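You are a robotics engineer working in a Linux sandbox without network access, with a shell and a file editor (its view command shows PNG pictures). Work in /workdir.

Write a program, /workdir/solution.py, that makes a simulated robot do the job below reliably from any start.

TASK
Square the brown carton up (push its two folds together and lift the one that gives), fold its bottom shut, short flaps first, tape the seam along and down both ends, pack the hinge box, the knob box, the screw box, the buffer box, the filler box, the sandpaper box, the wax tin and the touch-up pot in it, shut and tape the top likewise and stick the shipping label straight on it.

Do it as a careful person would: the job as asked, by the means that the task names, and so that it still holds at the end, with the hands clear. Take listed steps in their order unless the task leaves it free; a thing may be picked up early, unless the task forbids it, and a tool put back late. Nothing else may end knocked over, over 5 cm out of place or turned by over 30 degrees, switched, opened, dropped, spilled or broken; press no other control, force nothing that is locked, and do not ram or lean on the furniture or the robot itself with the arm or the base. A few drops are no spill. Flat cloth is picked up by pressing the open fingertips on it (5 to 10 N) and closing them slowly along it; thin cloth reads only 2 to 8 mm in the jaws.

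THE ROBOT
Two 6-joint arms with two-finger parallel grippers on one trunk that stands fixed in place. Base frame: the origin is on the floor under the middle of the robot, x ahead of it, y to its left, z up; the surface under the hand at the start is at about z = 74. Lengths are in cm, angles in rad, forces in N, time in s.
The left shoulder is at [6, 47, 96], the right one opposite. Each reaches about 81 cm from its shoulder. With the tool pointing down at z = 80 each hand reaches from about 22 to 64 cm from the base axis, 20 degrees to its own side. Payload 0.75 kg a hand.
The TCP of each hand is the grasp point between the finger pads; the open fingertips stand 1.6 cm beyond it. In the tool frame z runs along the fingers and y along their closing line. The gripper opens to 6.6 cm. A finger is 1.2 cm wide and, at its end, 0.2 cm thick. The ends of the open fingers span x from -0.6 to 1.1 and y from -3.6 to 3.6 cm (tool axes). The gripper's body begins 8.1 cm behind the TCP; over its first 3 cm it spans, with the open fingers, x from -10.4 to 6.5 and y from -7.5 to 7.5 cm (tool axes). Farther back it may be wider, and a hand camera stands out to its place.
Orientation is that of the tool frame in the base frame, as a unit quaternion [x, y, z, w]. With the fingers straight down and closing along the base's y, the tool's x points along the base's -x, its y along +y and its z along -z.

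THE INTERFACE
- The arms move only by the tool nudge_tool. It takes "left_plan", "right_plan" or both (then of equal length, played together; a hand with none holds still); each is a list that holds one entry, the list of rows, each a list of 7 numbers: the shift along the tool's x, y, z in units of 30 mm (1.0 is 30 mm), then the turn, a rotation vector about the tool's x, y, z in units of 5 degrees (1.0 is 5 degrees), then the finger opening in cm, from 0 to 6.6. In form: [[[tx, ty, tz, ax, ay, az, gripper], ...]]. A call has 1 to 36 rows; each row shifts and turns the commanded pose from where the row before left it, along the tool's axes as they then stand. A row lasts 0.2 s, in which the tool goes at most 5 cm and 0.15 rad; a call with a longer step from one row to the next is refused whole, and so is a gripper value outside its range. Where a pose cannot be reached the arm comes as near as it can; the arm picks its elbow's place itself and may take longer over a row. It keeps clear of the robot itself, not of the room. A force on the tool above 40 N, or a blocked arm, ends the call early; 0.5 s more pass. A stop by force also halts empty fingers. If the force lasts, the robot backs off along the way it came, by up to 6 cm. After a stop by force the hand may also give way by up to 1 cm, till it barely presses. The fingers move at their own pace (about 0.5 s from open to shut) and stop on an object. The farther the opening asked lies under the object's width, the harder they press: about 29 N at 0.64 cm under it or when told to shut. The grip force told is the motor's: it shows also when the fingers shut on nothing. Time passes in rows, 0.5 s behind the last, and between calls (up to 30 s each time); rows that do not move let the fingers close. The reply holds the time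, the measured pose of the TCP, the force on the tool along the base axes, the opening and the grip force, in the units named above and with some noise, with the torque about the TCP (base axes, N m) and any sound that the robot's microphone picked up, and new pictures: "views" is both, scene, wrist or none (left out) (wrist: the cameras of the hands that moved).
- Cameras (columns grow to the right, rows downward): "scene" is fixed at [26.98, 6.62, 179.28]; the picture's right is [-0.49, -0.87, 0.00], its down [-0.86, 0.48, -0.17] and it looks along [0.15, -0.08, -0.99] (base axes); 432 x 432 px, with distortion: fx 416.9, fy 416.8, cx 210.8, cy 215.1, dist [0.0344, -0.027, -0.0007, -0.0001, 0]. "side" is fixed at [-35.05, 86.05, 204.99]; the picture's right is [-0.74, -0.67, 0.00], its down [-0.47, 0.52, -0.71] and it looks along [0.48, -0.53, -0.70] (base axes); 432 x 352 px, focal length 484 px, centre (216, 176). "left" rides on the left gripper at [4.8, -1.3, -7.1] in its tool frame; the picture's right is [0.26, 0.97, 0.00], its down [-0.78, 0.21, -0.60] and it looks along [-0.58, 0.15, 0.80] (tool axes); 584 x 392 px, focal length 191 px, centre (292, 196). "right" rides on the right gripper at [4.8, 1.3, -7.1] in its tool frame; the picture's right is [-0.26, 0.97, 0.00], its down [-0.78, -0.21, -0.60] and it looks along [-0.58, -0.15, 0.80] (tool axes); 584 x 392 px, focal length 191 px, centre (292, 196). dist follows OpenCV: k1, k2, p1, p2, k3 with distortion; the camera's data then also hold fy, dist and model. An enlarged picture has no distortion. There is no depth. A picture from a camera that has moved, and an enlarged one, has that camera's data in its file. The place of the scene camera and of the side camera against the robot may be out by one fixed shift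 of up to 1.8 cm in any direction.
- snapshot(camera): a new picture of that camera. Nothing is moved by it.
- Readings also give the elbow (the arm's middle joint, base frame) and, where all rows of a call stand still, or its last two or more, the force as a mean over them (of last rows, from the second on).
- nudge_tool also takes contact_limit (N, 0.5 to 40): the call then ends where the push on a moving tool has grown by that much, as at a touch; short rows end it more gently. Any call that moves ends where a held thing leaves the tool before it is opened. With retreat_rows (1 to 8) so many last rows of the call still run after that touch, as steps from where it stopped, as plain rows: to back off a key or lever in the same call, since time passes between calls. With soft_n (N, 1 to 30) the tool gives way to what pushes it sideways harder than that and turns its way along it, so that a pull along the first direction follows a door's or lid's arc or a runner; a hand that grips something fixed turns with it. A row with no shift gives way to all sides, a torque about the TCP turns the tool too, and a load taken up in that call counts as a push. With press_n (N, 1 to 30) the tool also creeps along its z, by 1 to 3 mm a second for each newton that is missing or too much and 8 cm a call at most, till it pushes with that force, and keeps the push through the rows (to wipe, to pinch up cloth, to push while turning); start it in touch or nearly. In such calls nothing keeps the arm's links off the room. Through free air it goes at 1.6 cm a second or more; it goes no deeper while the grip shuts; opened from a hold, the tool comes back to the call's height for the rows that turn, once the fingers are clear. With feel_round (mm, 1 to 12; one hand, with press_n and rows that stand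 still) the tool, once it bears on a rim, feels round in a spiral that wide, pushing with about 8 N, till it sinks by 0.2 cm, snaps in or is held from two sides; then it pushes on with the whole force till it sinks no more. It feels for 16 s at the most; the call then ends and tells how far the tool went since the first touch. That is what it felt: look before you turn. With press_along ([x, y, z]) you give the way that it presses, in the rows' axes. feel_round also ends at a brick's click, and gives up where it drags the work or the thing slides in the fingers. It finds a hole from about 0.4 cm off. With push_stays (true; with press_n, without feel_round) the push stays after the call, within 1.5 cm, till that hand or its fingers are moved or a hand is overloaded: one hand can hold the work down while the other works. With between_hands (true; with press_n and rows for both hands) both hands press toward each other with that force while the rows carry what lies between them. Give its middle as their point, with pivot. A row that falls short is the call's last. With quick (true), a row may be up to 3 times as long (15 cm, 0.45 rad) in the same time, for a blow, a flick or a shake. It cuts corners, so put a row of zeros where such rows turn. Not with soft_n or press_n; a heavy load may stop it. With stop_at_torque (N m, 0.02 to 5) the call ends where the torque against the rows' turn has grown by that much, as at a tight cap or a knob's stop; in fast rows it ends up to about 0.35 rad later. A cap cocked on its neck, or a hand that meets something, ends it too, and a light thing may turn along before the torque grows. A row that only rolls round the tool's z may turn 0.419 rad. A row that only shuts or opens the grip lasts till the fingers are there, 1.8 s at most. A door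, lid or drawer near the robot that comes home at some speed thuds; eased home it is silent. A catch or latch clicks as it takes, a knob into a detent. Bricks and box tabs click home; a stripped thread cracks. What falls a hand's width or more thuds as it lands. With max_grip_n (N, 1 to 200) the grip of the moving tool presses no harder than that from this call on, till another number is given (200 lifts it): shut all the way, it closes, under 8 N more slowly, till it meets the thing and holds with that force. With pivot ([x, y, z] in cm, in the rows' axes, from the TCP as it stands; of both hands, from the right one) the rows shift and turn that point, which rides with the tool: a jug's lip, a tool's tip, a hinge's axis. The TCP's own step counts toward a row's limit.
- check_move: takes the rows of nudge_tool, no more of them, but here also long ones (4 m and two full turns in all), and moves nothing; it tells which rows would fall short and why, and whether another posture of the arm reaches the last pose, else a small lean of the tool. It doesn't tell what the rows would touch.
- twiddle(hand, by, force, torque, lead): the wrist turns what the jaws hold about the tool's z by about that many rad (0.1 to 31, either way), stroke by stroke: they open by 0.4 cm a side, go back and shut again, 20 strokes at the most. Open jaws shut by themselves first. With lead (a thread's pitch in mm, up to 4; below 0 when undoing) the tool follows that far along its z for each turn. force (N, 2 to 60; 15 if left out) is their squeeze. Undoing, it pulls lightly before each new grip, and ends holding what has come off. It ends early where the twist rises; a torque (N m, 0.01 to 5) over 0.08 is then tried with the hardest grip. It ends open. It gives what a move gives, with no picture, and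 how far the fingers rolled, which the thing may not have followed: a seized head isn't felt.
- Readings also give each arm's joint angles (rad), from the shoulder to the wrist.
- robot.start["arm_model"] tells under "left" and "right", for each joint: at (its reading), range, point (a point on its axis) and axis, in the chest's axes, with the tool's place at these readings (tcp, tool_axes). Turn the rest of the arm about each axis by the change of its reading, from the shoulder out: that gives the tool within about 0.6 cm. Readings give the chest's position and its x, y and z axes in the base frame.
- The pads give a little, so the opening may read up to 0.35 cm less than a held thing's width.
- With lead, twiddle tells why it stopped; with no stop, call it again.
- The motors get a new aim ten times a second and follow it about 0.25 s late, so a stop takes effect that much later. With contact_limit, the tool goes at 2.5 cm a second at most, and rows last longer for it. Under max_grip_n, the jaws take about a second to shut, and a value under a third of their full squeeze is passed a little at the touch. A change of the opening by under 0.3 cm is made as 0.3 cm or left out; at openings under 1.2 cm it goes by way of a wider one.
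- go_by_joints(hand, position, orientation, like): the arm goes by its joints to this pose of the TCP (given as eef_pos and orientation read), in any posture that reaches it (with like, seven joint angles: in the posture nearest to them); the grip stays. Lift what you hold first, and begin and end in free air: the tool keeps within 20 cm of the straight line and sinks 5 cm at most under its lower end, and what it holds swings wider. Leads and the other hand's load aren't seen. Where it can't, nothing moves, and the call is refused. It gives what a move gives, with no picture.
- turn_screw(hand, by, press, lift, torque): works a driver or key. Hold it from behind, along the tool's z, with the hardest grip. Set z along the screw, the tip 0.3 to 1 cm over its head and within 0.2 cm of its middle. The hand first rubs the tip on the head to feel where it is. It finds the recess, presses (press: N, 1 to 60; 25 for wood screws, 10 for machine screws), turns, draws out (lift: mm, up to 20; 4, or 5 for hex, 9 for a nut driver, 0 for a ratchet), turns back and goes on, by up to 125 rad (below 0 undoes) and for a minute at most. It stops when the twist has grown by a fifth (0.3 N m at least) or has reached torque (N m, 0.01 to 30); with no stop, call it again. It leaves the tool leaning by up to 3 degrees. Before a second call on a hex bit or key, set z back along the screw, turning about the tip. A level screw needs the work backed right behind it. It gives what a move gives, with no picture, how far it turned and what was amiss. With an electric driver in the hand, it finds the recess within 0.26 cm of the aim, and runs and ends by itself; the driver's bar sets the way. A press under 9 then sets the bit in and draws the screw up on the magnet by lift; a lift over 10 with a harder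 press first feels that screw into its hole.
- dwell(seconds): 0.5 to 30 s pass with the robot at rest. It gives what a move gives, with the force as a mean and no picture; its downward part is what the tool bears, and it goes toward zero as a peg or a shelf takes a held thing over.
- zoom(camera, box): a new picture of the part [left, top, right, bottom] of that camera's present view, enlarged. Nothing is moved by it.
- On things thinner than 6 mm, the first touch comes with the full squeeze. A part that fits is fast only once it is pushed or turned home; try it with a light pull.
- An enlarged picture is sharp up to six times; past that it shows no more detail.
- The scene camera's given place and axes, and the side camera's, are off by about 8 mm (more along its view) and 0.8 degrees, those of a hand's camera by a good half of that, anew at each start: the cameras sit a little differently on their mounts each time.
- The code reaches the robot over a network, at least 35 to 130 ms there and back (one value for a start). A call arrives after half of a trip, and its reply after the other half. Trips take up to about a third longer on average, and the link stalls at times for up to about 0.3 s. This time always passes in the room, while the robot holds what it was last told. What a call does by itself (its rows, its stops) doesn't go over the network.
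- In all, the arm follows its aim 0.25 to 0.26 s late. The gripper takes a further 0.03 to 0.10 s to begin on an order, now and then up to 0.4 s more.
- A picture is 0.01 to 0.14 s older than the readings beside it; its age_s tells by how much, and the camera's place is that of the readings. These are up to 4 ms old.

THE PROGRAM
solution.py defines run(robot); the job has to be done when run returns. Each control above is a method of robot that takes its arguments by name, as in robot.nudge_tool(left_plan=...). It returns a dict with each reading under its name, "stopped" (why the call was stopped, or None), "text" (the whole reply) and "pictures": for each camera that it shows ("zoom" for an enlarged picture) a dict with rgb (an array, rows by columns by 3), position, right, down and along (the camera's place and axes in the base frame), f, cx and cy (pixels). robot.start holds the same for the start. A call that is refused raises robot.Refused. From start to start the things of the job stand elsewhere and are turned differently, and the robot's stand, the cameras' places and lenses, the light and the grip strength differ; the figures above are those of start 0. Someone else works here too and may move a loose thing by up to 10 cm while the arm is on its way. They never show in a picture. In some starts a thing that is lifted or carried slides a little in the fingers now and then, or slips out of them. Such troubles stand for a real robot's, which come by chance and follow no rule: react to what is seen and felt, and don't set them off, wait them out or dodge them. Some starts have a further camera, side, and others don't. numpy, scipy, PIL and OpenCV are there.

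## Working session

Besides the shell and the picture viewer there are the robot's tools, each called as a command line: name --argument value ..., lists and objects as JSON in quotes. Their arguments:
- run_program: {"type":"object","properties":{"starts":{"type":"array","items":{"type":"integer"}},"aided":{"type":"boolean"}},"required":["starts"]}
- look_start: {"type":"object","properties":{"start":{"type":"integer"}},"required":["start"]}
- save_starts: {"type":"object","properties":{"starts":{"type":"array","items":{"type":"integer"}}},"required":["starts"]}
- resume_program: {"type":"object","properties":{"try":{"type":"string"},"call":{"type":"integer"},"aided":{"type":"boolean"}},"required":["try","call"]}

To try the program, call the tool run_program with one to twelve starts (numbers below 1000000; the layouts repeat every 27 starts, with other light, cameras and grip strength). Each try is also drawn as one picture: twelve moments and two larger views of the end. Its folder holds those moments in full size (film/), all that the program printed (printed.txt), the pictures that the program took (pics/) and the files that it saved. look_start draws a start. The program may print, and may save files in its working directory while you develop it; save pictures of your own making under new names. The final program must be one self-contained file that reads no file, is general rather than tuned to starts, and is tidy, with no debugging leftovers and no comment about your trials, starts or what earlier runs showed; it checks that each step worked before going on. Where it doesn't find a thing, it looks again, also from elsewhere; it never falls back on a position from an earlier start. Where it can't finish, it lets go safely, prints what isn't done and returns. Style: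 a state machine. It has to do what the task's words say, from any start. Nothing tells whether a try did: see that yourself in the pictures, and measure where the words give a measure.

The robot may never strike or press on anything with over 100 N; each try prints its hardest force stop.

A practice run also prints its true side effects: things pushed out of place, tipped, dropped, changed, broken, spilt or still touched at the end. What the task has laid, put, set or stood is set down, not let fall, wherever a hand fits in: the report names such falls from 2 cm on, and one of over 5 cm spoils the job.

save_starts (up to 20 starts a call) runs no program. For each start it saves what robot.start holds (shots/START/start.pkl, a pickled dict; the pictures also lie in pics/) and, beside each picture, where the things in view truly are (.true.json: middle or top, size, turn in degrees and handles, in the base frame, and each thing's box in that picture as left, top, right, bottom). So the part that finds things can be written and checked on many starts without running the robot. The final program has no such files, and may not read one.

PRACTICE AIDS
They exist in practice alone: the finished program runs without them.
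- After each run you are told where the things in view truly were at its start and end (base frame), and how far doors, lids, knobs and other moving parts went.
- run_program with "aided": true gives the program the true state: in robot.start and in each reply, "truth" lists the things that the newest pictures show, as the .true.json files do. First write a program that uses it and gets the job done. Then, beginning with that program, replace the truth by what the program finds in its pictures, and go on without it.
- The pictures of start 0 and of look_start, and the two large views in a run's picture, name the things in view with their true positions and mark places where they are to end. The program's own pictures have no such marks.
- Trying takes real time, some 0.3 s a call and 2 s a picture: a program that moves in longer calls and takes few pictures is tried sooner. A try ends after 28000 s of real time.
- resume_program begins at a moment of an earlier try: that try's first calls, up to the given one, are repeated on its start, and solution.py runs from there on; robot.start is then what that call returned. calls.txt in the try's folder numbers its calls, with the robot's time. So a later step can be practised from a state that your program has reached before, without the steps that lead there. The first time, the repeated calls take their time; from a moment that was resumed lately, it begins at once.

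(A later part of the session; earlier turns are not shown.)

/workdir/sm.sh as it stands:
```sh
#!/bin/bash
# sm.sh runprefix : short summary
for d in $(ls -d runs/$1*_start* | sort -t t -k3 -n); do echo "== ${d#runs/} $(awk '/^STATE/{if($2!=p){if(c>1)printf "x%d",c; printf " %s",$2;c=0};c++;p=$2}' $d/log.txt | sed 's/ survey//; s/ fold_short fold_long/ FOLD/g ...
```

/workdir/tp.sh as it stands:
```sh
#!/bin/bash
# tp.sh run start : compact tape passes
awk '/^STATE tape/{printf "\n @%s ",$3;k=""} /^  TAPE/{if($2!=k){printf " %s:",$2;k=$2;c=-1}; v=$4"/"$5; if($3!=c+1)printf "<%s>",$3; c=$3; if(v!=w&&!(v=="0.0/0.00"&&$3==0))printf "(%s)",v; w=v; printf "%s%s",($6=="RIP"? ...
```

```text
truly, at the end (base frame, cm): brown carton middle [32.1, -1.4, 74.2], turned -89.0 degrees; hinge box middle [64.5, -58.6, 75.8], turned -11.0 degrees; brown carton inside top [27.7, -1.4, 82.9], turned -89.0 degrees; knob box middle [59.9, 41.6, 76.0], turned 175.0 degrees; screw box middle [60.1, -15.1, 75.4], turned -150.0 degrees; buffer box middle [41.9, 14.5, 75.1], turned 49.0 degrees; filler box middle [55.4, 8.6, 75.1], turned -38.0 degrees; sandpaper box middle [53.0, 18.5, 75.2], turned -65.0 degrees; wax tin middle [64.3, -24.8, 75.3], turned 6.0 degrees; touch-up pot middle [65.4, 27.2, 76.0], turned -12.0 degrees; shipping label middle [68.1, -35.9, 81.5], turned -102.0 degrees; end rail middle [39.0, 32.5, 84.3], turned -90.0 degrees; middle rail middle [45.5, 32.5, 84.3], turned -90.0 degrees; pin hinge middle [30.5, 29.7, 76.0], turned -90.0 degrees; pin hinge middle [30.5, 37.3, 76.0], turned -90.0 degrees; end rail middle [52.0, 32.5, 84.3], turned -90.0 degrees
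truly, parts that move: brown carton left wall turns from 90 (shut) to 0 (open) degrees: 2 at the start, 2 to 6 on the way, 2.3 at the end; brown carton left bottom flap turns from 90 (shut) to 0 (open) degrees: 0 at the start, -0.7 to 0.3 on the way, 0.3 at the end; brown carton front bottom flap turns from 90 (shut) to 0 (open) degrees: 0 at the start, 0 to 1.1 on the way, 1.1 at the end; brown carton left top flap turns from 90 (shut) to 0 (open) degrees: 0 at the start, -0.4 to 0 on the way, 0 at the end; brown carton front top flap turns from 90 (shut) to 0 (open) degrees: 0 at the start, 0 to 0.6 on the way, 0.2 at the end; brown carton back bottom flap turns from 90 (shut) to 0 (open) degrees: 0 at the start, 0 to 0.6 on the way, 0.2 at the end; brown carton back top flap turns from 90 (shut) to 0 (open) degrees: 0 at the start, 0 to 0.3 on the way, 0.3 at the end; brown carton back wall turns from 90 (shut) to 0 (open) degrees: 178 at the start, 174 to 178 on the way, 178 at the end

start 33: the program ran to its end; ended at 1269 s after 711 calls; force stops 0; side effects: none; picture: runs/089_start33/film.png
truly, at the start (base frame, cm): brown carton middle [46.0, 1.5, 74.2], turned -90.0 degrees; hinge box middle [34.3, 21.9, 75.8], turned -177.0 degrees; brown carton inside top [41.5, 1.5, 82.8], turned -90.0 degrees; knob box middle [33.3, 35.2, 76.0], turned 141.0 degrees; screw box middle [52.7, 19.1, 75.4], turned -60.0 degrees; buffer box middle [43.7, 30.4, 75.1], turned 155.0 degrees; filler box middle [63.8, 11.6, 75.1], turned -111.0 degrees; sandpaper box middle [53.5, 37.5, 75.2], turned 166.0 degrees; wax tin middle [42.2, 18.2, 75.3], turned 173.0 degrees; touch-up pot middle [68.2, 30.5, 76.0], turned 52.0 degrees; shipping label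 middle [70.5, -23.0, 81.5], turned -90.0 degrees; end rail middle [44.0, 47.5, 84.3], turned -90.0 degrees; middle rail middle [50.5, 47.5, 84.3], turned -90.0 degrees; pin hinge middle [35.5, 44.7, 76.0], turned -90.0 degrees; end rail middle [57.0, 47.5, 84.3], turned -90.0 degrees; brown carton back bottom flap middle [36.6, -15.5, 75.2], turned to 0.0 degrees (shut 90.0, open 0.0)
truly, at the end (base frame, cm): brown carton middle [43.3, 0.8, 79.2], turned -88.0 degrees; hinge box middle [38.6, -1.9, 76.5], turned 92.0 degrees; brown carton inside top [34.6, 0.6, 74.8], turned -88.0 degrees; knob box middle [32.3, -6.3, 77.2], turned -166.0 degrees; screw box middle [52.7, 19.1, 75.4], turned -60.0 degrees; buffer box middle [29.2, 0.7, 75.5], turned -89.0 degrees; filler box middle [63.8, 11.6, 75.1], turned -111.0 degrees; sandpaper box middle [37.9, 8.9, 76.0], turned 97.0 degrees; wax tin middle [30.3, 9.5, 76.1], turned -32.0 degrees; touch-up pot middle [34.0, -0.6, 76.6], turned 96.0 degrees; shipping label middle [70.5, -23.0, 81.5], turned -90.0 degrees; brown carton front top flap middle [43.3, 0.8, 88.6], turned to 0.3 degrees (shut 90.0, open 0.0); brown carton back top flap middle [26.0, -0.2, 88.7], turned to 0.1 degrees (shut 90.0, open 0.0); brown carton right top flap middle [35.0, -12.0, 88.3], turned to -1.4 degrees (shut 90.0, open 0.0); brown carton left top flap middle [34.5, 9.6, 87.1], turned to 42.9 degrees (shut 90.0, open 0.0); brown carton back wall middle [26.0, -0.2, 79.3], turned to 92.2 degrees (shut 90.0, open 0.0)
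truly, parts that move: brown carton back bottom flap turns from 90 (shut) to 0 (open) degrees: 0 at the start, -2.5 to 90.6 on the way, 90.2 at the end; brown carton right bottom flap turns from 90 (shut) to 0 (open) degrees: -0 at the start, -0 to 172 on the way, 89.9 at the end; brown carton left bottom flap turns from 90 (shut) to 0 (open) degrees: 0 at the start, 0 to 172 on the way, 89.9 at the end; brown carton back wall turns from 90 (shut) to 0 (open) degrees: 178 at the start, 45 to 178 on the way, 92.2 at the end; brown carton right wall turns from 90 (shut) to 0 (open) degrees: 2 at the start, 2 to 135 on the way, 87.8 at the end; brown carton back top flap turns from 90 (shut) to 0 (open) degrees: 0 at the start, 0 to 0.3 on the way, 0.1 at the end; brown carton left top flap turns from 90 (shut) to 0 (open) degrees: 0 at the start, 0 to 81.1 on the way, 42.9 at the end; brown carton left wall turns from 90 (shut) to 0 (open) degrees: 2 at the start, 2 to 90.7 on the way, 87.8 at the end

start 35: the program ran to its end; ended at 479 s after 268 calls; force stops 0; side effects: none; picture: runs/089_start35/film.png
truly, at the start (base frame, cm): brown carton middle [44.8, -2.0, 74.2], turned -85.0 degrees; hinge box middle [32.7, 13.5, 75.8], turned -7.0 degrees; brown carton inside top [40.3, -2.4, 82.8], turned -85.0 degrees; knob box middle [31.6, 23.3, 76.0], turned -139.0 degrees; screw box middle [47.7, 19.2, 75.4], turned -98.0 degrees; buffer box middle [41.1, 22.5, 75.1], turned 90.0 degrees; filler box middle [61.3, 35.6, 75.1], turned -143.0 degrees; sandpaper box middle [62.2, 8.1, 75.2], turned -87.0 degrees; wax tin middle [58.6, 25.3, 75.3], turned -154.0 degrees; touch-up pot middle [49.1, 28.5, 76.0], turned 159.0 degrees;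 shipping label middle [66.2, -26.3, 81.5], turned -94.0 degrees; end rail middle [39.0, 42.5, 84.3], turned -90.0 degrees; middle rail middle [45.5, 42.5, 84.3], turned -90.0 degrees; end rail middle [52.0, 42.5, 84.3], turned -90.0 degrees; pin hinge middle [30.5, 39.7, 76.0], turned -90.0 degrees; brown carton left bottom flap middle [35.5, 0.7, 74.9], turned to 0.0 degrees (shut 90.0, open 0.0)
truly, at the end (base frame, cm): brown carton middle [39.5, 9.2, 75.9], turned -92.0 degrees; hinge box middle [27.8, 30.7, 75.8], turned 114.0 degrees; brown carton inside top [35.0, 8.1, 84.5], turned -92.0 degrees; knob box middle [62.3, 17.7, 76.0], turned 154.0 degrees; screw box middle [47.7, 19.2, 75.4], turned -98.0 degrees; buffer box middle [41.1, 22.5, 75.1], turned 90.0 degrees; filler box middle [61.3, 35.6, 75.1], turned -143.0 degrees; sandpaper box middle [62.2, 8.1, 75.2], turned -87.0 degrees; wax tin middle [58.6, 25.3, 75.3], turned -154.0 degrees; touch-up pot middle [49.1, 28.5, 76.0], turned 159.0 degrees; shipping label middle [66.2, -26.3, 81.5], turned -94.0 degrees; end rail middle [39.0, 42.5, 84.3], turned -90.0 degrees; middle rail middle [45.5, 42.5, 84.3], turned -90.0 degrees; pin hinge middle [30.5, 39.7, 76.0], turned -90.0 degrees; brown carton left bottom flap middle [30.6, 13.4, 80.7], turned to 0.0 degrees (shut 90.0, open 0.0); pin hinge middle [30.5, 47.3, 76.0], turned -90.0 degrees
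truly, parts that move: brown carton left bottom flap turns from 90 (shut) to 0 (open) degrees: 0 at the start, 0 to 0 on the way, 0 at the end; brown carton back bottom flap turns from 90 (shut) to 0 (open) degrees: 0 at the start, -0.1 to 0 on the way, -0.1 at the end; brown carton right bottom flap turns from 90 (shut) to 0 (open) degrees: -0 at the start, -0 to 1 on the way, 1 at the end; brown carton back wall turns from 90 (shut) to 0 (open) degrees: 178 at the start, 83.2 to 178 on the way, 152.9 at the end; brown carton front bottom flap turns from 90 (shut) to 0 (open) degrees: 0 at the start, 0 to 0.8 on the way, 0.8 at the end; brown carton right wall turns from 90 (shut) to 0 (open) degrees: 2 at the start, 2 to 96.8 on the way, 27.1 at the end; brown carton back top flap turns from 90 (shut) to 0 (open) degrees: 0 at the start, 0 to 0 on the way, 0 at the end; brown carton left wall turns from 90 (shut) to 0 (open) degrees: 2 at the start, 2 to 96.8 on the way, 27.1 at the end

start 38: the program ran to its end; ended at 1302 s after 744 calls; force stops 1, the hardest at 40 N; side effects: kit carton front top is still touched; kit gun is still touched; picture: runs/089_start38/film.png
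truly, at the start (base frame, cm): brown carton middle [42.6, 4.7, 74.2], turned -88.0 degrees; hinge box middle [26.6, 24.3, 75.8], turned -88.0 degrees; brown carton inside top [38.2, 4.5, 82.8], turned -88.0 degrees; knob box middle [33.9, 36.0, 76.0], turned 8.0 degrees; screw box middle [62.1, 8.3, 75.4], turned -28.0 degrees; buffer box middle [55.3, 30.8, 75.1], turned 7.0 degrees; filler box middle [62.3, 19.4, 75.1], turned 105.0 degrees; sandpaper box middle [44.9, 36.7, 75.2], turned 89.0 degrees; wax tin middle [36.8, 26.5, 75.3], turned -178.0 degrees; touch-up pot middle [48.7, 23.1, 76.0], turned -41.0 degrees; shipping label middle [63.1, -15.3, 81.5], turned -116.0 degrees; middle rail middle [45.5, 52.5, 84.3], turned -90.0 degrees; end rail middle [39.0, 52.5, 84.3], turned -90.0 degrees; end rail middle [52.0, 52.5, 84.3], turned -90.0 degrees; brown carton front bottom flap middle [33.3, 4.4, 74.2], turned to 0.0 degrees (shut 90.0, open 0.0); brown carton left bottom flap middle [33.5, 7.9, 74.9], turned to 0.0 degrees (shut 90.0, open 0.0)
truly, at the end (base frame, cm): brown carton middle [41.7, -2.2, 79.2], turned -36.0 degrees; hinge box middle [38.6, -6.5, 76.1], turned 145.0 degrees; brown carton inside top [36.5, -9.2, 74.8], turned -36.0 degrees; screw box middle [38.6, -6.7, 79.3], turned -35.0 degrees; buffer box middle [27.0, -7.6, 75.8], turned 144.0 degrees; filler box middle [31.8, -2.3, 75.8], turned -38.0 degrees; sandpaper box middle [44.9, -11.0, 76.0], turned -38.0 degrees; wax tin middle [41.3, -17.5, 76.0], turned 128.0 degrees; touch-up pot middle [36.6, -13.8, 76.6], turned -98.0 degrees; shipping label middle [63.1, -15.3, 81.5], turned -116.0 degrees; brown carton front top flap middle [39.1, -5.7, 84.3], turned to 90.3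 degrees (shut 90.0, open 0.0); red tape gun middle [18.6, 6.6, 88.7], turned -55.0 degrees; brown carton left top flap middle [30.3, -4.6, 83.9], turned to 90.0 degrees (shut 90.0, open 0.0); brown carton back top flap middle [34.0, -12.8, 84.3], turned to 89.5 degrees (shut 90.0, open 0.0); brown carton left wall middle [26.7, -2.0, 79.2], turned to 89.4 degrees (shut 90.0, open 0.0); brown carton front bottom flap middle [39.1, -5.7, 74.2], turned to 90.0 degrees (shut 90.0, open 0.0)
truly, parts that move: brown carton front bottom flap turns from 90 (shut) to 0 (open) degrees: 0 at the start, 0 to 90 on the way, 90 at the end; brown carton left bottom flap turns from 90 (shut) to 0 (open) degrees: 0 at the start, 0 to 172 on the way, 89.8 at the end; brown carton back bottom flap turns from 90 (shut) to 0 (open) degrees: 0 at the start, -2.6 to 90.6 on the way, 90 at the end; brown carton right bottom flap turns from 90 (shut) to 0 (open) degrees: -0 at the start, -0 to 172 on the way, 89.8 at the end; brown carton back wall turns from 90 (shut) to 0 (open) degrees: 178 at the start, 45 to 178 on the way, 90.7 at the end; brown carton right wall turns from 90 (shut) to 0 (open) degrees: 2 at the start, 2 to 135 on the way, 89.3 at the end; brown carton left top flap turns from 90 (shut) to 0 (open) degrees: 0 at the start, 0 to 143.9 on the way, 90 at the end; brown carton front top flap turns from 90 (shut) to 0 (open) degrees: 0 at the start, 0 to 90.3 on the way, 90.3 at the end

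start 39: the program ran to its end; ended at 366 s after 182 calls; force stops 0; side effects: kit carton front bottom is still touched; picture: runs/089_start39/film.png
truly, at the start (base frame, cm): brown carton middle [33.9, -6.2, 74.2], turned -82.0 degrees; hinge box middle [31.7, 16.4, 75.8], turned -75.0 degrees; brown carton inside top [29.5, -6.8, 82.8], turned -82.0 degrees; knob box middle [31.9, 25.6, 76.0], turned -84.0 degrees; screw box middle [41.5, 20.3, 75.4], turned 63.0 degrees; buffer box middle [40.7, 29.5, 75.1], turned 153.0 degrees; filler box middle [41.5, 10.9, 75.1], turned -157.0 degrees; sandpaper box middle [57.2, 29.7, 75.2], turned 65.0 degrees; wax tin middle [55.4, 16.6, 75.3], turned 117.0 degrees; touch-up pot middle [61.4, -3.3, 76.0], turned 166.0 degrees; shipping label middle [68.3, -25.3, 81.5], turned -109.0 degrees; end rail middle [39.0, 42.5, 84.3], turned -90.0 degrees; middle rail middle [45.5, 42.5, 84.3], turned -90.0 degrees; end rail middle [52.0, 42.5, 84.3], turned -90.0 degrees; brown carton left wall middle [33.5, -2.7, 74.9], turned to 2.0 degrees (shut 90.0, open 0.0); brown carton back wall middle [36.2, -23.1, 75.2], turned to 178.0 degrees (shut 90.0, open 0.0)
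truly, at the end (base frame, cm): brown carton middle [31.5, 3.3, 80.9], turned -77.0 degrees; hinge box middle [62.5, 39.0, 75.8], turned 171.0 degrees; brown carton inside top [28.2, -2.5, 88.1], turned -77.0 degrees; knob box middle [49.1, 24.0, 76.0], turned 152.0 degrees; screw box middle [41.5, 20.3, 75.4], turned 63.0 degrees; buffer box middle [40.7, 29.5, 75.1], turned 153.0 degrees; filler box middle [53.5, 7.5, 75.1], turned -41.0 degrees; sandpaper box middle [57.2, 29.7, 75.2], turned 65.0 degrees; wax tin middle [55.4, 16.6, 75.3], turned 117.0 degrees; touch-up pot middle [61.4, -3.3, 76.0], turned 166.0 degrees; shipping label middle [68.3, -25.3, 81.5], turned -109.0 degrees; end rail middle [39.0, 42.5, 84.3], turned -90.0 degrees; middle rail middle [45.5, 42.5, 84.3], turned -90.0 degrees; brown carton back bottom flap middle [26.2, -15.6, 81.3], turned to 0.2 degrees (shut 90.0, open 0.0); pin hinge middle [30.5, 39.7, 76.0], turned -90.0 degrees; brown carton left wall middle [31.2, 4.6, 88.0], turned to 34.1 degrees (shut 90.0, open 0.0)
truly, parts that move: brown carton left wall turns from 90 (shut) to 0 (open) degrees: 2 at the start, 2 to 95.2 on the way, 34.1 at the end; brown carton back wall turns from 90 (shut) to 0 (open) degrees: 178 at the start, 84.8 to 178 on the way, 145.8 at the end; brown carton back bottom flap turns from 90 (shut) to 0 (open) degrees: 0 at the start, 0 to 0.2 on the way, 0.2 at the end; brown carton front bottom flap turns from 90 (shut) to 0 (open) degrees: 0 at the start, 0 to 0.7 on the way, 0.6 at the end; brown carton left bottom flap turns from 90 (shut) to 0 (open) degrees: 0 at the start, 0 to 1.1 on the way, 1 at the end; brown carton back top flap turns from 90 (shut) to 0 (open) degrees: 0 at the start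, 0 to 0.1 on the way, 0.1 at the end; brown carton front top flap turns from 90 (shut) to 0 (open) degrees: 0 at the start, 0 to 0 on the way, -0 at the end; brown carton left top flap turns from 90 (shut) to 0 (open) degrees: 0 at the start, 0 to 0 on the way, 0 at the end

start 43: the program ran to its end; ended at 1181 s after 617 calls; force stops 4, the hardest at 50 N; side effects: none; picture: runs/089_start43/film.png
truly, at the start (base frame, cm): brown carton middle [41.0, 6.5, 74.2], turned -90.0 degrees; hinge box middle [37.0, 22.6, 75.8], turned 178.0 degrees; brown carton inside top [36.5, 6.5, 82.8], turned -90.0 degrees; knob box middle [37.1, 32.0, 76.0], turned 6.0 degrees; screw box middle [62.1, 19.1, 75.4], turned -79.0 degrees; buffer box middle [48.1, 25.7, 75.1], turned -146.0 degrees; filler box middle [59.9, 10.2, 75.1], turned 68.0 degrees; sandpaper box middle [44.3, 43.3, 75.2], turned -147.0 degrees; wax tin middle [61.0, 30.0, 75.3], turned -62.0 degrees; touch-up pot middle [58.3, 44.8, 76.0], turned 82.0 degrees; shipping label middle [65.5, -18.0, 81.5], turned -90.0 degrees; end rail middle [39.0, 52.5, 84.3], turned -90.0 degrees; middle rail middle [45.5, 52.5, 84.3], turned -90.0 degrees; end rail middle [52.0, 52.5, 84.3], turned -90.0 degrees; brown carton back bottom flap middle [31.6, -10.5, 75.2], turned to 0.0 degrees (shut 90.0, open 0.0); brown carton right bottom flap middle [32.0, -14.0, 74.5], turned to -0.0 degrees (shut 90.0, open 0.0)
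truly, at the end (base frame, cm): brown carton middle [40.7, 1.5, 79.2], turned -34.0 degrees; hinge box middle [43.9, -7.0, 76.5], turned 144.0 degrees; brown carton inside top [35.9, -5.7, 74.8], turned -34.0 degrees; knob box middle [37.7, -11.3, 77.6], turned -36.0 degrees; screw box middle [43.8, -6.5, 79.7], turned -35.0 degrees; buffer box middle [33.1, -9.2, 75.4], turned -36.0 degrees; filler box middle [33.1, 1.0, 77.0], turned -33.0 degrees; sandpaper box middle [38.5, -2.1, 75.6], turned 148.0 degrees; wax tin middle [26.3, -3.7, 76.0], turned -113.0 degrees; touch-up pot middle [42.4, -13.8, 76.9], turned -120.0 degrees; shipping label middle [65.5, -18.0, 81.5], turned -90.0 degrees; brown carton back top flap middle [31.6, -13.1, 88.6], turned to 1.5 degrees (shut 90.0, open 0.0); end rail middle [39.0, 52.5, 84.3], turned -90.0 degrees; brown carton right top flap middle [42.9, -10.5, 85.7], turned to 65.0 degrees (shut 90.0, open 0.0); brown carton back wall middle [31.5, -13.2, 79.2], turned to 91.8 degrees (shut 90.0, open 0.0); middle rail middle [45.5, 52.5, 84.3], turned -90.0 degrees
truly, parts that move: brown carton back bottom flap turns from 90 (shut) to 0 (open) degrees: 0 at the start, -2.6 to 90.7 on the way, 90 at the end; brown carton right bottom flap turns from 90 (shut) to 0 (open) degrees: -0 at the start, -0 to 172 on the way, 89.7 at the end; brown carton left bottom flap turns from 90 (shut) to 0 (open) degrees: 0 at the start, 0 to 172 on the way, 89.7 at the end; brown carton front bottom flap turns from 90 (shut) to 0 (open) degrees: 0 at the start, 0 to 90.7 on the way, 90 at the end; brown carton left wall turns from 90 (shut) to 0 (open) degrees: 2 at the start, 2 to 90.7 on the way, 88.2 at the end; brown carton back wall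 turns from 90 (shut) to 0 (open) degrees: 178 at the start, 45 to 178 on the way, 91.8 at the end; brown carton left top flap turns from 90 (shut) to 0 (open) degrees: 0 at the start, 0 to 141.7 on the way, 86.1 at the end; brown carton front top flap turns from 90 (shut) to 0 (open) degrees: 0 at the start, 0 to 9.3 on the way, 1.4 at the end

start 44: the program ran to its end; ended at 302 s after 170 calls; force stops 2, the hardest at 57 N; side effects: kit carton front bottom is still touched; picture: runs/089_start44/film.png
truly, at the start (base frame, cm): brown carton middle [38.6, -13.6, 74.2], turned -91.0 degrees; hinge box middle [41.4, 4.9, 75.8], turned 141.0 degrees; brown carton inside top [34.2, -13.5, 82.8], turned -91.0 degrees; knob box middle [34.0, 20.0, 76.0], turned 112.0 degrees; screw box middle [59.9, 10.5, 75.4], turned 141.0 degrees; buffer box middle [63.6, -7.7, 75.1], turned -90.0 degrees; filler box middle [58.9, -24.7, 75.1], turned -16.0 degrees; sandpaper box middle [42.6, 22.3, 75.2], turned 98.0 degrees; wax tin middle [51.0, 4.1, 75.3], turned -122.0 degrees; touch-up pot middle [32.3, 5.7, 76.0], turned -158.0 degrees; shipping label middle [75.3, -38.0, 81.5], turned -70.0 degrees; end rail middle [39.0, 32.5, 84.3], turned -90.0 degrees; middle rail middle [45.5, 32.5, 84.3], turned -90.0 degrees; pin hinge middle [30.5, 29.7, 76.0], turned -90.0 degrees; brown carton left bottom flap middle [29.7, -9.9, 74.9], turned to 0.0 degrees (shut 90.0, open 0.0); brown carton front bottom flap middle [29.3, -13.4, 74.2], turned to 0.0 degrees (shut 90.0, open 0.0)
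truly, at the end (base frame, cm): brown carton middle [24.3, -23.5, 80.1], turned -93.0 degrees; hinge box middle [53.6, 20.9, 75.8], turned 151.0 degrees; brown carton inside top [24.4, -23.5, 89.9], turned -93.0 degrees; knob box middle [60.1, 43.5, 76.0], turned 86.0 degrees; screw box middle [59.9, 10.5, 75.4], turned 141.0 degrees; buffer box middle [63.6, -7.7, 75.1], turned -90.0 degrees; filler box middle [58.9, -24.7, 75.1], turned -16.0 degrees; sandpaper box middle [42.6, 22.3, 75.2], turned 98.0 degrees; wax tin middle [51.0, 4.1, 75.3], turned -122.0 degrees; touch-up pot middle [44.5, 13.6, 76.0], turned 161.0 degrees; shipping label middle [75.3, -38.0, 81.5], turned -70.0 degrees; brown carton back bottom flap middle [22.0, -33.5, 96.9], turned to 0.2 degrees (shut 90.0, open 0.0); brown carton back wall middle [30.3, -34.0, 92.6], turned to 126.5 degrees (shut 90.0, open 0.0); brown carton right bottom flap middle [18.6, -40.4, 90.4], turned to 0.1 degrees (shut 90.0, open 0.0); brown carton back top flap middle [38.6, -34.4, 88.3], turned to -0.1 degrees (shut 90.0, open 0.0); brown carton right wall middle [26.6, -40.9, 86.3], turned to 53.5 degrees (shut 90.0, open 0.0)
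truly, parts that move: brown carton left bottom flap turns from 90 (shut) to 0 (open) degrees: 0 at the start, 0 to 0.3 on the way, 0.3 at the end; brown carton front bottom flap turns from 90 (shut) to 0 (open) degrees: 0 at the start, 0 to 0.1 on the way, 0.1 at the end; brown carton left wall turns from 90 (shut) to 0 (open) degrees: 2 at the start, 2 to 91.9 on the way, 55.1 at the end; brown carton right wall turns from 90 (shut) to 0 (open) degrees: 2 at the start, 2 to 135 on the way, 53.5 at the end; brown carton back wall turns from 90 (shut) to 0 (open) degrees: 178 at the start, 45 to 178 on the way, 126.5 at the end; brown carton back top flap turns from 90 (shut) to 0 (open) degrees: 0 at the start, -0.1 to 0 on the way, -0.1 at the end; brown carton right top flap turns from 90 (shut) to 0 (open) degrees: -0 at the start, -0 to 0.5 on the way, 0.4 at the end; brown carton left top flap turns from 90 (shut) to 0 (open) degrees: 0 at the start, 0 to 0.3 on the way, 0.3 at the end

start 49: the program ran to its end; ended at 1302 s after 718 calls; force stops 0; side effects: none; picture: runs/089_start49/film.png
truly, at the start (base frame, cm): brown carton middle [39.1, -2.8, 74.2], turned -96.0 degrees; hinge box middle [30.0, 19.3, 75.8], turned 102.0 degrees; brown carton inside top [34.7, -2.3, 82.8], turned -96.0 degrees; knob box middle [54.6, 15.1, 76.0], turned -72.0 degrees; screw box middle [59.6, -6.1, 75.4], turned 111.0 degrees; buffer box middle [41.4, 27.0, 75.1], turned 100.0 degrees; filler box middle [46.9, 18.0, 75.1], turned 103.0 degrees; sandpaper box middle [55.9, 27.5, 75.2], turned -127.0 degrees; wax tin middle [61.3, 7.1, 75.3], turned -23.0 degrees; touch-up pot middle [39.5, 15.6, 76.0], turned -128.0 degrees; shipping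 label middle [61.6, -26.7, 81.5], turned -89.0 degrees; brown carton back bottom flap middle [27.9, -18.7, 75.2], turned to 0.0 degrees (shut 90.0, open 0.0); brown carton back wall middle [37.2, -19.7, 75.2], turned to 178.0 degrees (shut 90.0, open 0.0); end rail middle [39.0, 42.5, 84.3], turned -90.0 degrees; brown carton front bottom flap middle [29.8, -1.8, 74.2], turned to 0.0 degrees (shut 90.0, open 0.0); brown carton right bottom flap middle [27.9, -22.2, 74.5], turned to -0.0 degrees (shut 90.0, open 0.0)
truly, at the end (base frame, cm): brown carton middle [40.0, -1.3, 79.2], turned -37.0 degrees; hinge box middle [36.8, -5.9, 76.1], turned -34.0 degrees; brown carton inside top [34.8, -8.2, 74.8], turned -37.0 degrees; knob box middle [30.6, -10.1, 76.7], turned -40.0 degrees; screw box middle [36.9, -6.0, 79.3], turned -37.0 degrees; buffer box middle [39.8, -16.7, 75.8], turned -39.0 degrees; filler box middle [30.7, -1.3, 75.8], turned -37.0 degrees; sandpaper box middle [43.4, -10.1, 76.0], turned 142.0 degrees; wax tin middle [25.4, -6.0, 76.0], turned 151.0 degrees; touch-up pot middle [34.5, -13.1, 76.6], turned 128.0 degrees; shipping label middle [61.6, -26.7, 81.5], turned -89.0 degrees; brown carton front top flap middle [40.0, -1.3, 88.6], turned to 0.3 degrees (shut 90.0, open 0.0); brown carton back top flap middle [30.1, -15.5, 88.6], turned to 0.2 degrees (shut 90.0, open 0.0); brown carton left top flap middle [28.7, -3.5, 84.9], turned to 76.6 degrees (shut 90.0, open 0.0); brown carton left wall middle [25.3, -1.1, 79.2], turned to 87.8 degrees (shut 90.0, open 0.0); brown carton right top flap middle [41.2, -13.2, 84.2], turned to 85.8 degrees (shut 90.0, open 0.0)
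truly, parts that move: brown carton back bottom flap turns from 90 (shut) to 0 (open) degrees: 0 at the start, -2.5 to 90.6 on the way, 90.2 at the end; brown carton back wall turns from 90 (shut) to 0 (open) degrees: 178 at the start, 45 to 178 on the way, 92.3 at the end; brown carton front bottom flap turns from 90 (shut) to 0 (open) degrees: 0 at the start, -1.3 to 90.2 on the way, 89.8 at the end; brown carton right bottom flap turns from 90 (shut) to 0 (open) degrees: -0 at the start, -0 to 172 on the way, 89.7 at the end; brown carton right wall turns from 90 (shut) to 0 (open) degrees: 2 at the start, 2 to 135 on the way, 87.8 at the end; brown carton left bottom flap turns from 90 (shut) to 0 (open) degrees: 0 at the start, 0 to 172 on the way, 89.7 at the end; brown carton right top flap turns from 90 (shut) to 0 (open) degrees: -0 at the start, -0 to 141 on the way, 85.8 at the end; brown carton back top flap turns from 90 (shut) to 0 (open) degrees: 0 at the start, 0 to 0.8 on the way, 0.2 at the end

start 51: the program ran to its end; ended at 941 s after 633 calls; force stops 3, the hardest at 40 N; side effects: none; picture: runs/089_start51/film.png
truly, at the start (base frame, cm): brown carton middle [36.1, -1.8, 74.2], turned -88.0 degrees; hinge box middle [30.8, 29.6, 75.8], turned -81.0 degrees; brown carton inside top [31.7, -2.0, 82.8], turned -88.0 degrees; knob box middle [37.0, 19.9, 76.0], turned 69.0 degrees; screw box middle [52.2, 19.0, 75.4], turned 61.0 degrees; buffer box middle [61.3, 38.7, 75.1], turned -147.0 degrees; filler box middle [55.9, 27.8, 75.1], turned 38.0 degrees; sandpaper box middle [39.2, 37.5, 75.2], turned 168.0 degrees; wax tin middle [57.7, -7.6, 75.3], turned -118.0 degrees; touch-up pot middle [63.8, 10.8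, 76.0], turned -64.0 degrees; shipping label middle [63.0, -21.1, 81.5], turned -108.0 degrees; brown carton left bottom flap middle [27.0, 1.3, 74.9], turned to 0.0 degrees (shut 90.0, open 0.0); brown carton front bottom flap middle [26.7, -2.2, 74.2], turned to 0.0 degrees (shut 90.0, open 0.0); end rail middle [39.0, 47.5, 84.3], turned -90.0 degrees; brown carton left wall middle [36.0, 1.7, 74.9], turned to 2.0 degrees (shut 90.0, open 0.0); middle rail middle [45.5, 47.5, 84.3], turned -90.0 degrees
truly, at the end (base frame, cm): brown carton middle [34.2, -3.0, 87.6], turned 7.0 degrees; hinge box middle [30.8, 29.6, 75.8], turned -81.0 degrees; brown carton inside top [33.2, 5.7, 92.1], turned 7.0 degrees; knob box middle [43.5, 22.3, 76.0], turned -123.0 degrees; screw box middle [52.2, 19.0, 75.4], turned 61.0 degrees; buffer box middle [61.3, 38.7, 75.1], turned -147.0 degrees; filler box middle [55.9, 27.8, 75.1], turned 38.0 degrees; sandpaper box middle [39.2, 37.5, 75.2], turned 168.0 degrees; wax tin middle [57.7, -7.6, 75.3], turned -118.0 degrees; touch-up pot middle [63.8, 10.8, 76.0], turned -64.0 degrees; shipping label middle [63.0, -21.1, 81.5], turned -108.0 degrees; brown carton back bottom flap middle [33.4, 10.1, 92.7], turned to 89.6 degrees (shut 90.0, open 0.0); brown carton back wall middle [32.9, 14.4, 87.6], turned to 92.3 degrees (shut 90.0, open 0.0); end rail middle [39.0, 47.5, 84.3], turned -90.0 degrees; brown carton left bottom flap middle [25.6, 4.6, 91.3], turned to 104.2 degrees (shut 90.0, open 0.0); middle rail middle [45.5, 47.5, 84.3], turned -90.0 degrees
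truly, parts that move: brown carton left bottom flap turns from 90 (shut) to 0 (open) degrees: 0 at the start, -1.5 to 172 on the way, 104.2 at the end; brown carton front bottom flap turns from 90 (shut) to 0 (open) degrees: 0 at the start, 0 to 90.4 on the way, 90.1 at the end; brown carton left wall turns from 90 (shut) to 0 (open) degrees: 2 at the start, 2 to 92.9 on the way, 87.7 at the end; brown carton back bottom flap turns from 90 (shut) to 0 (open) degrees: 0 at the start, -2.5 to 90.7 on the way, 89.6 at the end; brown carton back wall turns from 90 (shut) to 0 (open) degrees: 178 at the start, 45 to 178 on the way, 92.3 at the end; brown carton right top flap turns from 90 (shut) to 0 (open) degrees: -0 at the start, -0 to -0 on the way, -0 at the end; brown carton back top flap turns from 90 (shut) to 0 (open) degrees: 0 at the start, 0 to 0 on the way, 0 at the end; brown carton left top flap turns from 90 (shut) to 0 (open) degrees: 0 at the start, 0 to 1.2 on the way, 1 at the end
```

```bash
cd /workdir; ./sm.sh 089 '' 4; for s in 27 30 33 38 43 49 51; do echo -n "$s"; ./tp.sh 089 $s | cut -c1-200; done
```

```text
== 089_start27  clearx2 OPEN stand FOLD TAPE fetch_gun R assess TAPE TAPE TAPE TAPE turn_over pack | recover 729 t 1262 | wall 85 
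  NOTE 232 fetch_gun:2078 row 8 (right hand): the held thing left the tool; the commanded pose is now the measured one
TROUBLE fetch_gun 232 row 8 (right hand): the held thing left the tool; the commanded pose is now the measured one [2078, 1537]
  NOTE 727 stow:2223 row 1 (left hand): the held thing left the tool; the commanded pose is now the measured one
TROUBLE pack 727 row 1 (left hand): the held thing left the tool; the commanded pose is now the measured one [2216, 2223]
== 089_start28  clearx2 OPEN square assess square assess square assess square assess square assess square assess stand R assess stand R assess stand R assess stand give_up | done 271 t 568 | wall 37 39 39 39 39 39 
  NOTE 57 park:1555 heard: thud
  NOTE 201 settle:386 left hand out of reach, approached as far as the arm can: row 1 (row 1: the arm would meet the robot's body;
TROUBLE stand 224 the carton does not look as it should [2019, 1645]
  NOTE 238 stand:2008 left hand out of reach, approached as far as the arm can: row 18 (row 18: the arm would meet the robot's bod
== 089_start30  clear OPEN stand FOLD TAPE TAPE turn_over packx9 FOLD fetch_gun tape R assess fetch_gun tape | recover 687 t 1307 | wall 85 
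  NOTE 579 seek:1695 row 8 (right hand): the arm was blocked; the commanded pose is now the measured one
TROUBLE tape 579 row 8 (right hand): the arm was blocked; the commanded pose is now the measured one [2112, 1710]
TROUBLE tape 685 row 5 (right hand): the arm was blocked; the commanded pose is now the measured one [2112, 1708]
== 089_start32  clearx3 open_up R clear open_up R clear open_up R clear open_up give_up | done 162 t 294 | wall 
TROUBLE open_up 75 row 4 (left hand):  42 N
  NOTE 80 park:1555 heard: thud
TROUBLE open_up 98 row 4 (left hand):  40 N
  NOTE 103 park:1555 heard: thud
== 089_start33  clearx2 OPEN stand FOLD TAPE TAPE TAPE TAPE turn_over packx5 R assess pack | pack 711 t 1268 | wall 87 
  NOTE 655 pick:1856 row 4 (left hand): the held thing left the tool; the commanded pose is now the measured one
TROUBLE pack 655 row 4 (left hand): the held thing left the tool; the commanded pose is now the measured one [2215, 1856]
== 089_start35  clearx2 OPEN square R assess square R assess square R assess square give_up | done 268 t 479 | wall 27 27 27 27 
TROUBLE square 123 the buffer box is nowhere to be seen [1938, 1801]
TROUBLE square 171 the buffer box is nowhere to be seen [1938, 1801]
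TROUBLE square 218 the buffer box is nowhere to be seen [1938, 1801]
TROUBLE square 265 the buffer box is nowhere to be seen [1938, 1801]
== 089_start38  clear R clearx2 OPEN stand FOLD fetch_gun tape return_gun R assess TAPE turn_over packx6 R assess packx5 FOLD TAPE fetch_gun tape | recover 744 t 1302 | wall 91 
  NOTE 14 pick:1856 row 4 (left hand): the held thing left the tool; the commanded pose is now the measured one
TROUBLE clear 14 row 4 (left hand): the held thing left the tool; the commanded pose is now the measured one [1783, 1801]
  NOTE 228 return_gun:2126 row 1 (right hand): the held thing left the tool; the commanded pose is now the measured one
TROUBLE return_gun 228 row 1 (right hand): the held thing left the tool; the commanded pose is now the measured one [2126, 1537]
== 089_start39  clearx2 OPEN square assess stand R assess stand R assess stand R assess stand give_up | done 182 t 366 | wall 29 37 37 36 35 35 
  NOTE 117 stand:2008 left hand out of reach, approached as far as the arm can: row 21 (row 21: the arm would meet the robot's bod
TROUBLE stand 117 left hand out of reach, approached as far as the arm can: row 21 (row 21: the arm would meet the robot's body; s
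  NOTE 140 stand:2008 left hand out of reach, approached as far as the arm can: row 18 (row 18: the arm would meet the robot's bod
TROUBLE stand 140 left hand out of reach, approached as far as the arm can: row 18 (row 18: the arm would meet the robot's body; s
== 089_start43  clearx2 OPEN stand FOLD TAPE TAPE turn_over packx9 fold_short R assess FOLD R assess FOLD R assess FOLD give_up | done 617 t 1181 | wall 86 
  NOTE 464 stow:2226 row 6 (left hand): the force on the tool changed by as much as was asked; the commanded pose now lies on the 
TROUBLE fold_short 496 row 26 (left hand):  50 N
  NOTE 521 fold_short:2040 right hand out of reach, approached as far as the arm can: row 1 (row 1: the arm can't take that pose f
TROUBLE fold_long 535 row 12 (right hand):  41 N
== 089_start44  clearx2 open_up R clear OPEN R assess R assess give_up | done 170 t 302 | wall 98 76 44 55 43 
TROUBLE open_up 78 row 4 (left hand):  40 N
  NOTE 82 draw_back:1570 heard: thud
TROUBLE assess 125 row 6 (right hand):  57 N
TROUBLE assess 145 the carton does not look as it should [1972, 1645]
== 089_start49  clear R clear OPEN stand FOLD TAPE TAPE TAPE TAPE turn_over packx10 fold_short | fold_long 718 t 1301 | wall 86 
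TROUBLE clear 27 the fingers missed the hinge box [1783, 1801]
== 089_start51  clear OPEN stand FOLD fetch_gun tape R assess TAPE fetch_gun tape R assess fetch_gun tape R assess fetch_gun tape give_up | done 633 t 940 | wall 86 
TROUBLE tape 190 row 8 (right hand):  40 N
TROUBLE tape 546 row 4 (right hand):  40 N
  NOTE 578 measure_gun:2085 right hand out of reach, approached as far as the arm can: row 20 (row 20: the arm is stretched; short
TROUBLE tape 578 right hand out of reach, approached as far as the arm can: row 20 (row 20: the arm is stretched; short by 1.1 cm 
27
 @122  N:**-* S:*-*-*-*-*-*-*-*-*-*---<20>(0.0/0.40)-<20>(1.1/0.30)*-*- F:(1.1/0.00)*---<2>(1.1/0.40)-<2>(2.2/0.30)-<2>(0.0/0.30)-<2>(1.1/0.75)-<2>(3.1/0.40)-<2>(-0.9/0.40)-S =16 TROUBLE 
 @257  N:**-* S:**-*-*-*-*-*-*-*-*-*-*-- F:**-- =17
 @348  N:*-*- S:*--*-*-*-*-*-*-*-*-*-*--<23.4>(0.0/0.40)-<23.4>(1.1/0.30)-<23.4>(-1.1/0.30)-<23.4>(0.0/0.75)-<23.4>(2.0/0.40)-<23.4>(-2.0/0.40)- F:**--<3.4>(0.0/0.40)-<3.4>(1.1/0.30)-<3.4>(-1.1/0.30)-
 @465  N:**-* S:**-*-*-*-*-*-*-*-*-*-*-- F:-<0>(0.0/0.40)-<0>(1.1/0.30)*---<2>(1.1/0.40)-<2>(2.2/0.30)*- =17
 @567  N:**-* S:**-*-*-*-*-*-*-*-*-*-*-- F:-<0>(0.0/0.40)-<0>(1.1/0.30)-<0>(-1.1/0.30)-<0>(0.0/0.75)-<0>(2.0/0.40)-<0>(-2.0/0.40)-(0.0/0.00)---<2>(0.0/0.40)-<2>(1.1/0.30)-<2>(-1.1/0.30)-<2>(0.0/0.75)-
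30
 @121  N:**-* S:*-*-*-*-*-*-*-*-*-*-*-*- F:*---<2>(0.0/0.40)-<2>(1.1/0.30)-<2>(-1.1/0.30)-<2>(0.0/0.75)-<2>(2.0/0.40)-<2>(-2.0/0.40)- =16
 @219  N:**-* S:*-*-*-*-*-*-*-*-*-*-*-*- F:**-- =17
 @506  N:*-*- S:*-*-*-*-*-*-*-*-*-*-*-*- F:*---<2>(0.0/0.40)-<2>(1.1/0.30)-<2>(-1.1/0.30)-<2>(0.0/0.75)-<2>(2.0/0.40)- TROUBLE 
 @612  N:-<0>(0.0/0.40)-<0>(1.1/0.30)*---<2>(1.1/0.40)*- S:(1.1/0.00)-*-*--*-**---<11>(1.1/0.40)*--*-*-**-*-* F:(1.1/0.00)*-- TROUBLE 
33
 @131  N:*-*- S:--<0>(0.0/0.40)*-*-*-*---<8>-<8>(1.1/0.40)-<8>(-1.1/0.40)*--**-*--*-**---<22>*- F:(-1.1/0.00)*---<2>(-1.1/0.40)-<2>(0.0/0.30)*-<3.4>(0.0/0.40)-<3.4>(1.1/0.30)-<3.4>(-1.1/0.30)-<3.4>(0.
 @260  N:**-* S:**-*-*-*-*-*-*---<15>(0.0/0.40)*-*-*-*-- F:***- =18
 @356  N:**-* S:-*-*--**--*-**-*-*-*-*-- F:**-* =17
 @450  N:**-* S:-*-*-*-*-*--**--*-*--*--<23.4>(0.0/0.40)-<23.4>(1.1/0.30)-<23.4>(-1.1/0.30)-<23.4>(0.0/0.75)-<23.4>(2.0/0.40)-<23.4>(-2.0/0.40)- F:*-*-<3.4>(0.0/0.40)-<3.4>(1.1/0.30)-<3.4>(-1.1/0.30)-
38 TROUBLE 
 @131  N:*-*- S:*--*-*-*-*-*-*---<15>(0.0/0.40)*-*-**---<22>*- F:*---<2>(0.0/0.40)-<2>(1.1/0.30)*-<3.4>(1.1/0.40)-<3.4>(2.2/0.30)-<3.4>(0.0/0.30)-<3.4>(1.1/0.75)-<3.4>(3.1/0.40)-<3.4>(-0.9/0.40)- =16 
 @251  N:**-* S:-**-*-*-*-*-*-**---<17>(0.0/0.40)-<17>(1.1/0.30)-<17>(-1.1/0.30)-<17>(0.0/0.75)-<17>(2.0/0.40)-<17>(-2.0/0.40)-<19>(0.0/0.00)*-*-- F:**-* =17 TROUBLE 
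 @555  N:-<0>(0.0/0.40)**-* S:*-*-*-*-*-*---<12>(0.0/0.40)**-*--*-*-*- F:*---<2>(0.0/0.40)-<2>(1.1/0.30)-<2>(-1.1/0.30)-<2>(0.0/0.75)-<2>(2.0/0.40)-<2>(-2.0/0.40)-S =16
 @662  N:**-- S:**---<3>(0.0/0.40)*---<5>-<5>(1.1/0.40)-<5>(-1.1/0.40)-<5>(0.0/0.75)-<5>(2.0/0.40)*-*-*-*-*-*-*-*-*-- F:(2.0/0.00)-<0>(2.0/0.40)*---<2>- TROUBLE 
43
 @124  N:*---<2>(0.0/0.40)** S:*-*-*-*-*-*-*--*-**-*--* F:---<1>(0.0/0.40)-<1>(1.1/0.30)-<1>(-1.1/0.30)-<1>(0.0/0.75)-<1>(2.0/0.40)-<1>(-2.0/0.40)-<3>(0.0/0.00)-<3.4>(0.0/0.40)-<3.4>(1.1/0.30)-<3.4>(-
 @242  N:**-* S:**--*-*-*-**-*--**-*-*-- F:*---<2>(0.0/0.40)-<2>(1.1/0.30)-<2>(-1.1/0.30)-<2>(0.0/0.75)-<2>(2.0/0.40)-<2>(-2.0/0.40)- =16 TROUBLE  TROUBLE  TROUBLE  TROUBLE 
49 TROUBLE 
 @140  N:***- S:-**-*-*-*--**-*--**-*-*- F:*---<2>(0.0/0.40)-<2>(1.1/0.30)-<2>(-1.1/0.30)-<2>(0.0/0.75)-<2>(2.0/0.40)-<2>(-2.0/0.40)- =16
 @245  N:**-* S:*-*-*-*-*-*---<12>(0.0/0.40)**-*-*-*-*-- F:*---<2>(0.0/0.40)-<2>(1.1/0.30)-<2>(-1.1/0.30)-<2>(0.0/0.75)-<2>(2.0/0.40)-<2>(-2.0/0.40)- =16
 @350  N:**** S:-**-*-*-*-*-**-*-*--**-- F:*-*- =18
 @440  N:**** S:-*-*-*-*-*-*-*-*-*-*-*-- F:*-*- =17
51
 @110  N:**-* S:*-**--**--**--*-*-**--*- F:--<0>(0.0/0.40)-<0>(1.1/0.30)*---<2>(1.1/0.40)-<2>(2.2/0.30)-<2>(0.0/0.30)-<2>(1.1/0.75)- TROUBLE 
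 @219  N:-<0>(0.0/0.40)*---<2>-<2>(1.1/0.40)-<2>(-1.1/0.40)-<2>(0.0/0.75)-<2>(2.0/0.40)-<2>(-2.0/0.40)- S:---<1>(0.0/0.40)-<1>(1.1/0.30)-<1>(-1.1/0.30)-<1>(0.0/0.75)-<1>(2.0/0.40)-<1>(-2.0/0.40)-<3>(0
 @357  N:-<0>(0.0/0.40)-<0>(1.1/0.30)-<0>(-1.1/0.30)-<0>(0.0/0.75)-<0>(2.0/0.40)-<0>(-2.0/0.40)-(0.0/0.00)---<2>(0.0/0.40)-<2>(1.1/0.30)-<2>(-1.1/0.30)-<2>(0.0/0.75)-<2>(2.0/0.40)-<2>(-2.0/0.40)- S:--
 @577  TROUBLE 
 @608  TROUBLE 
```

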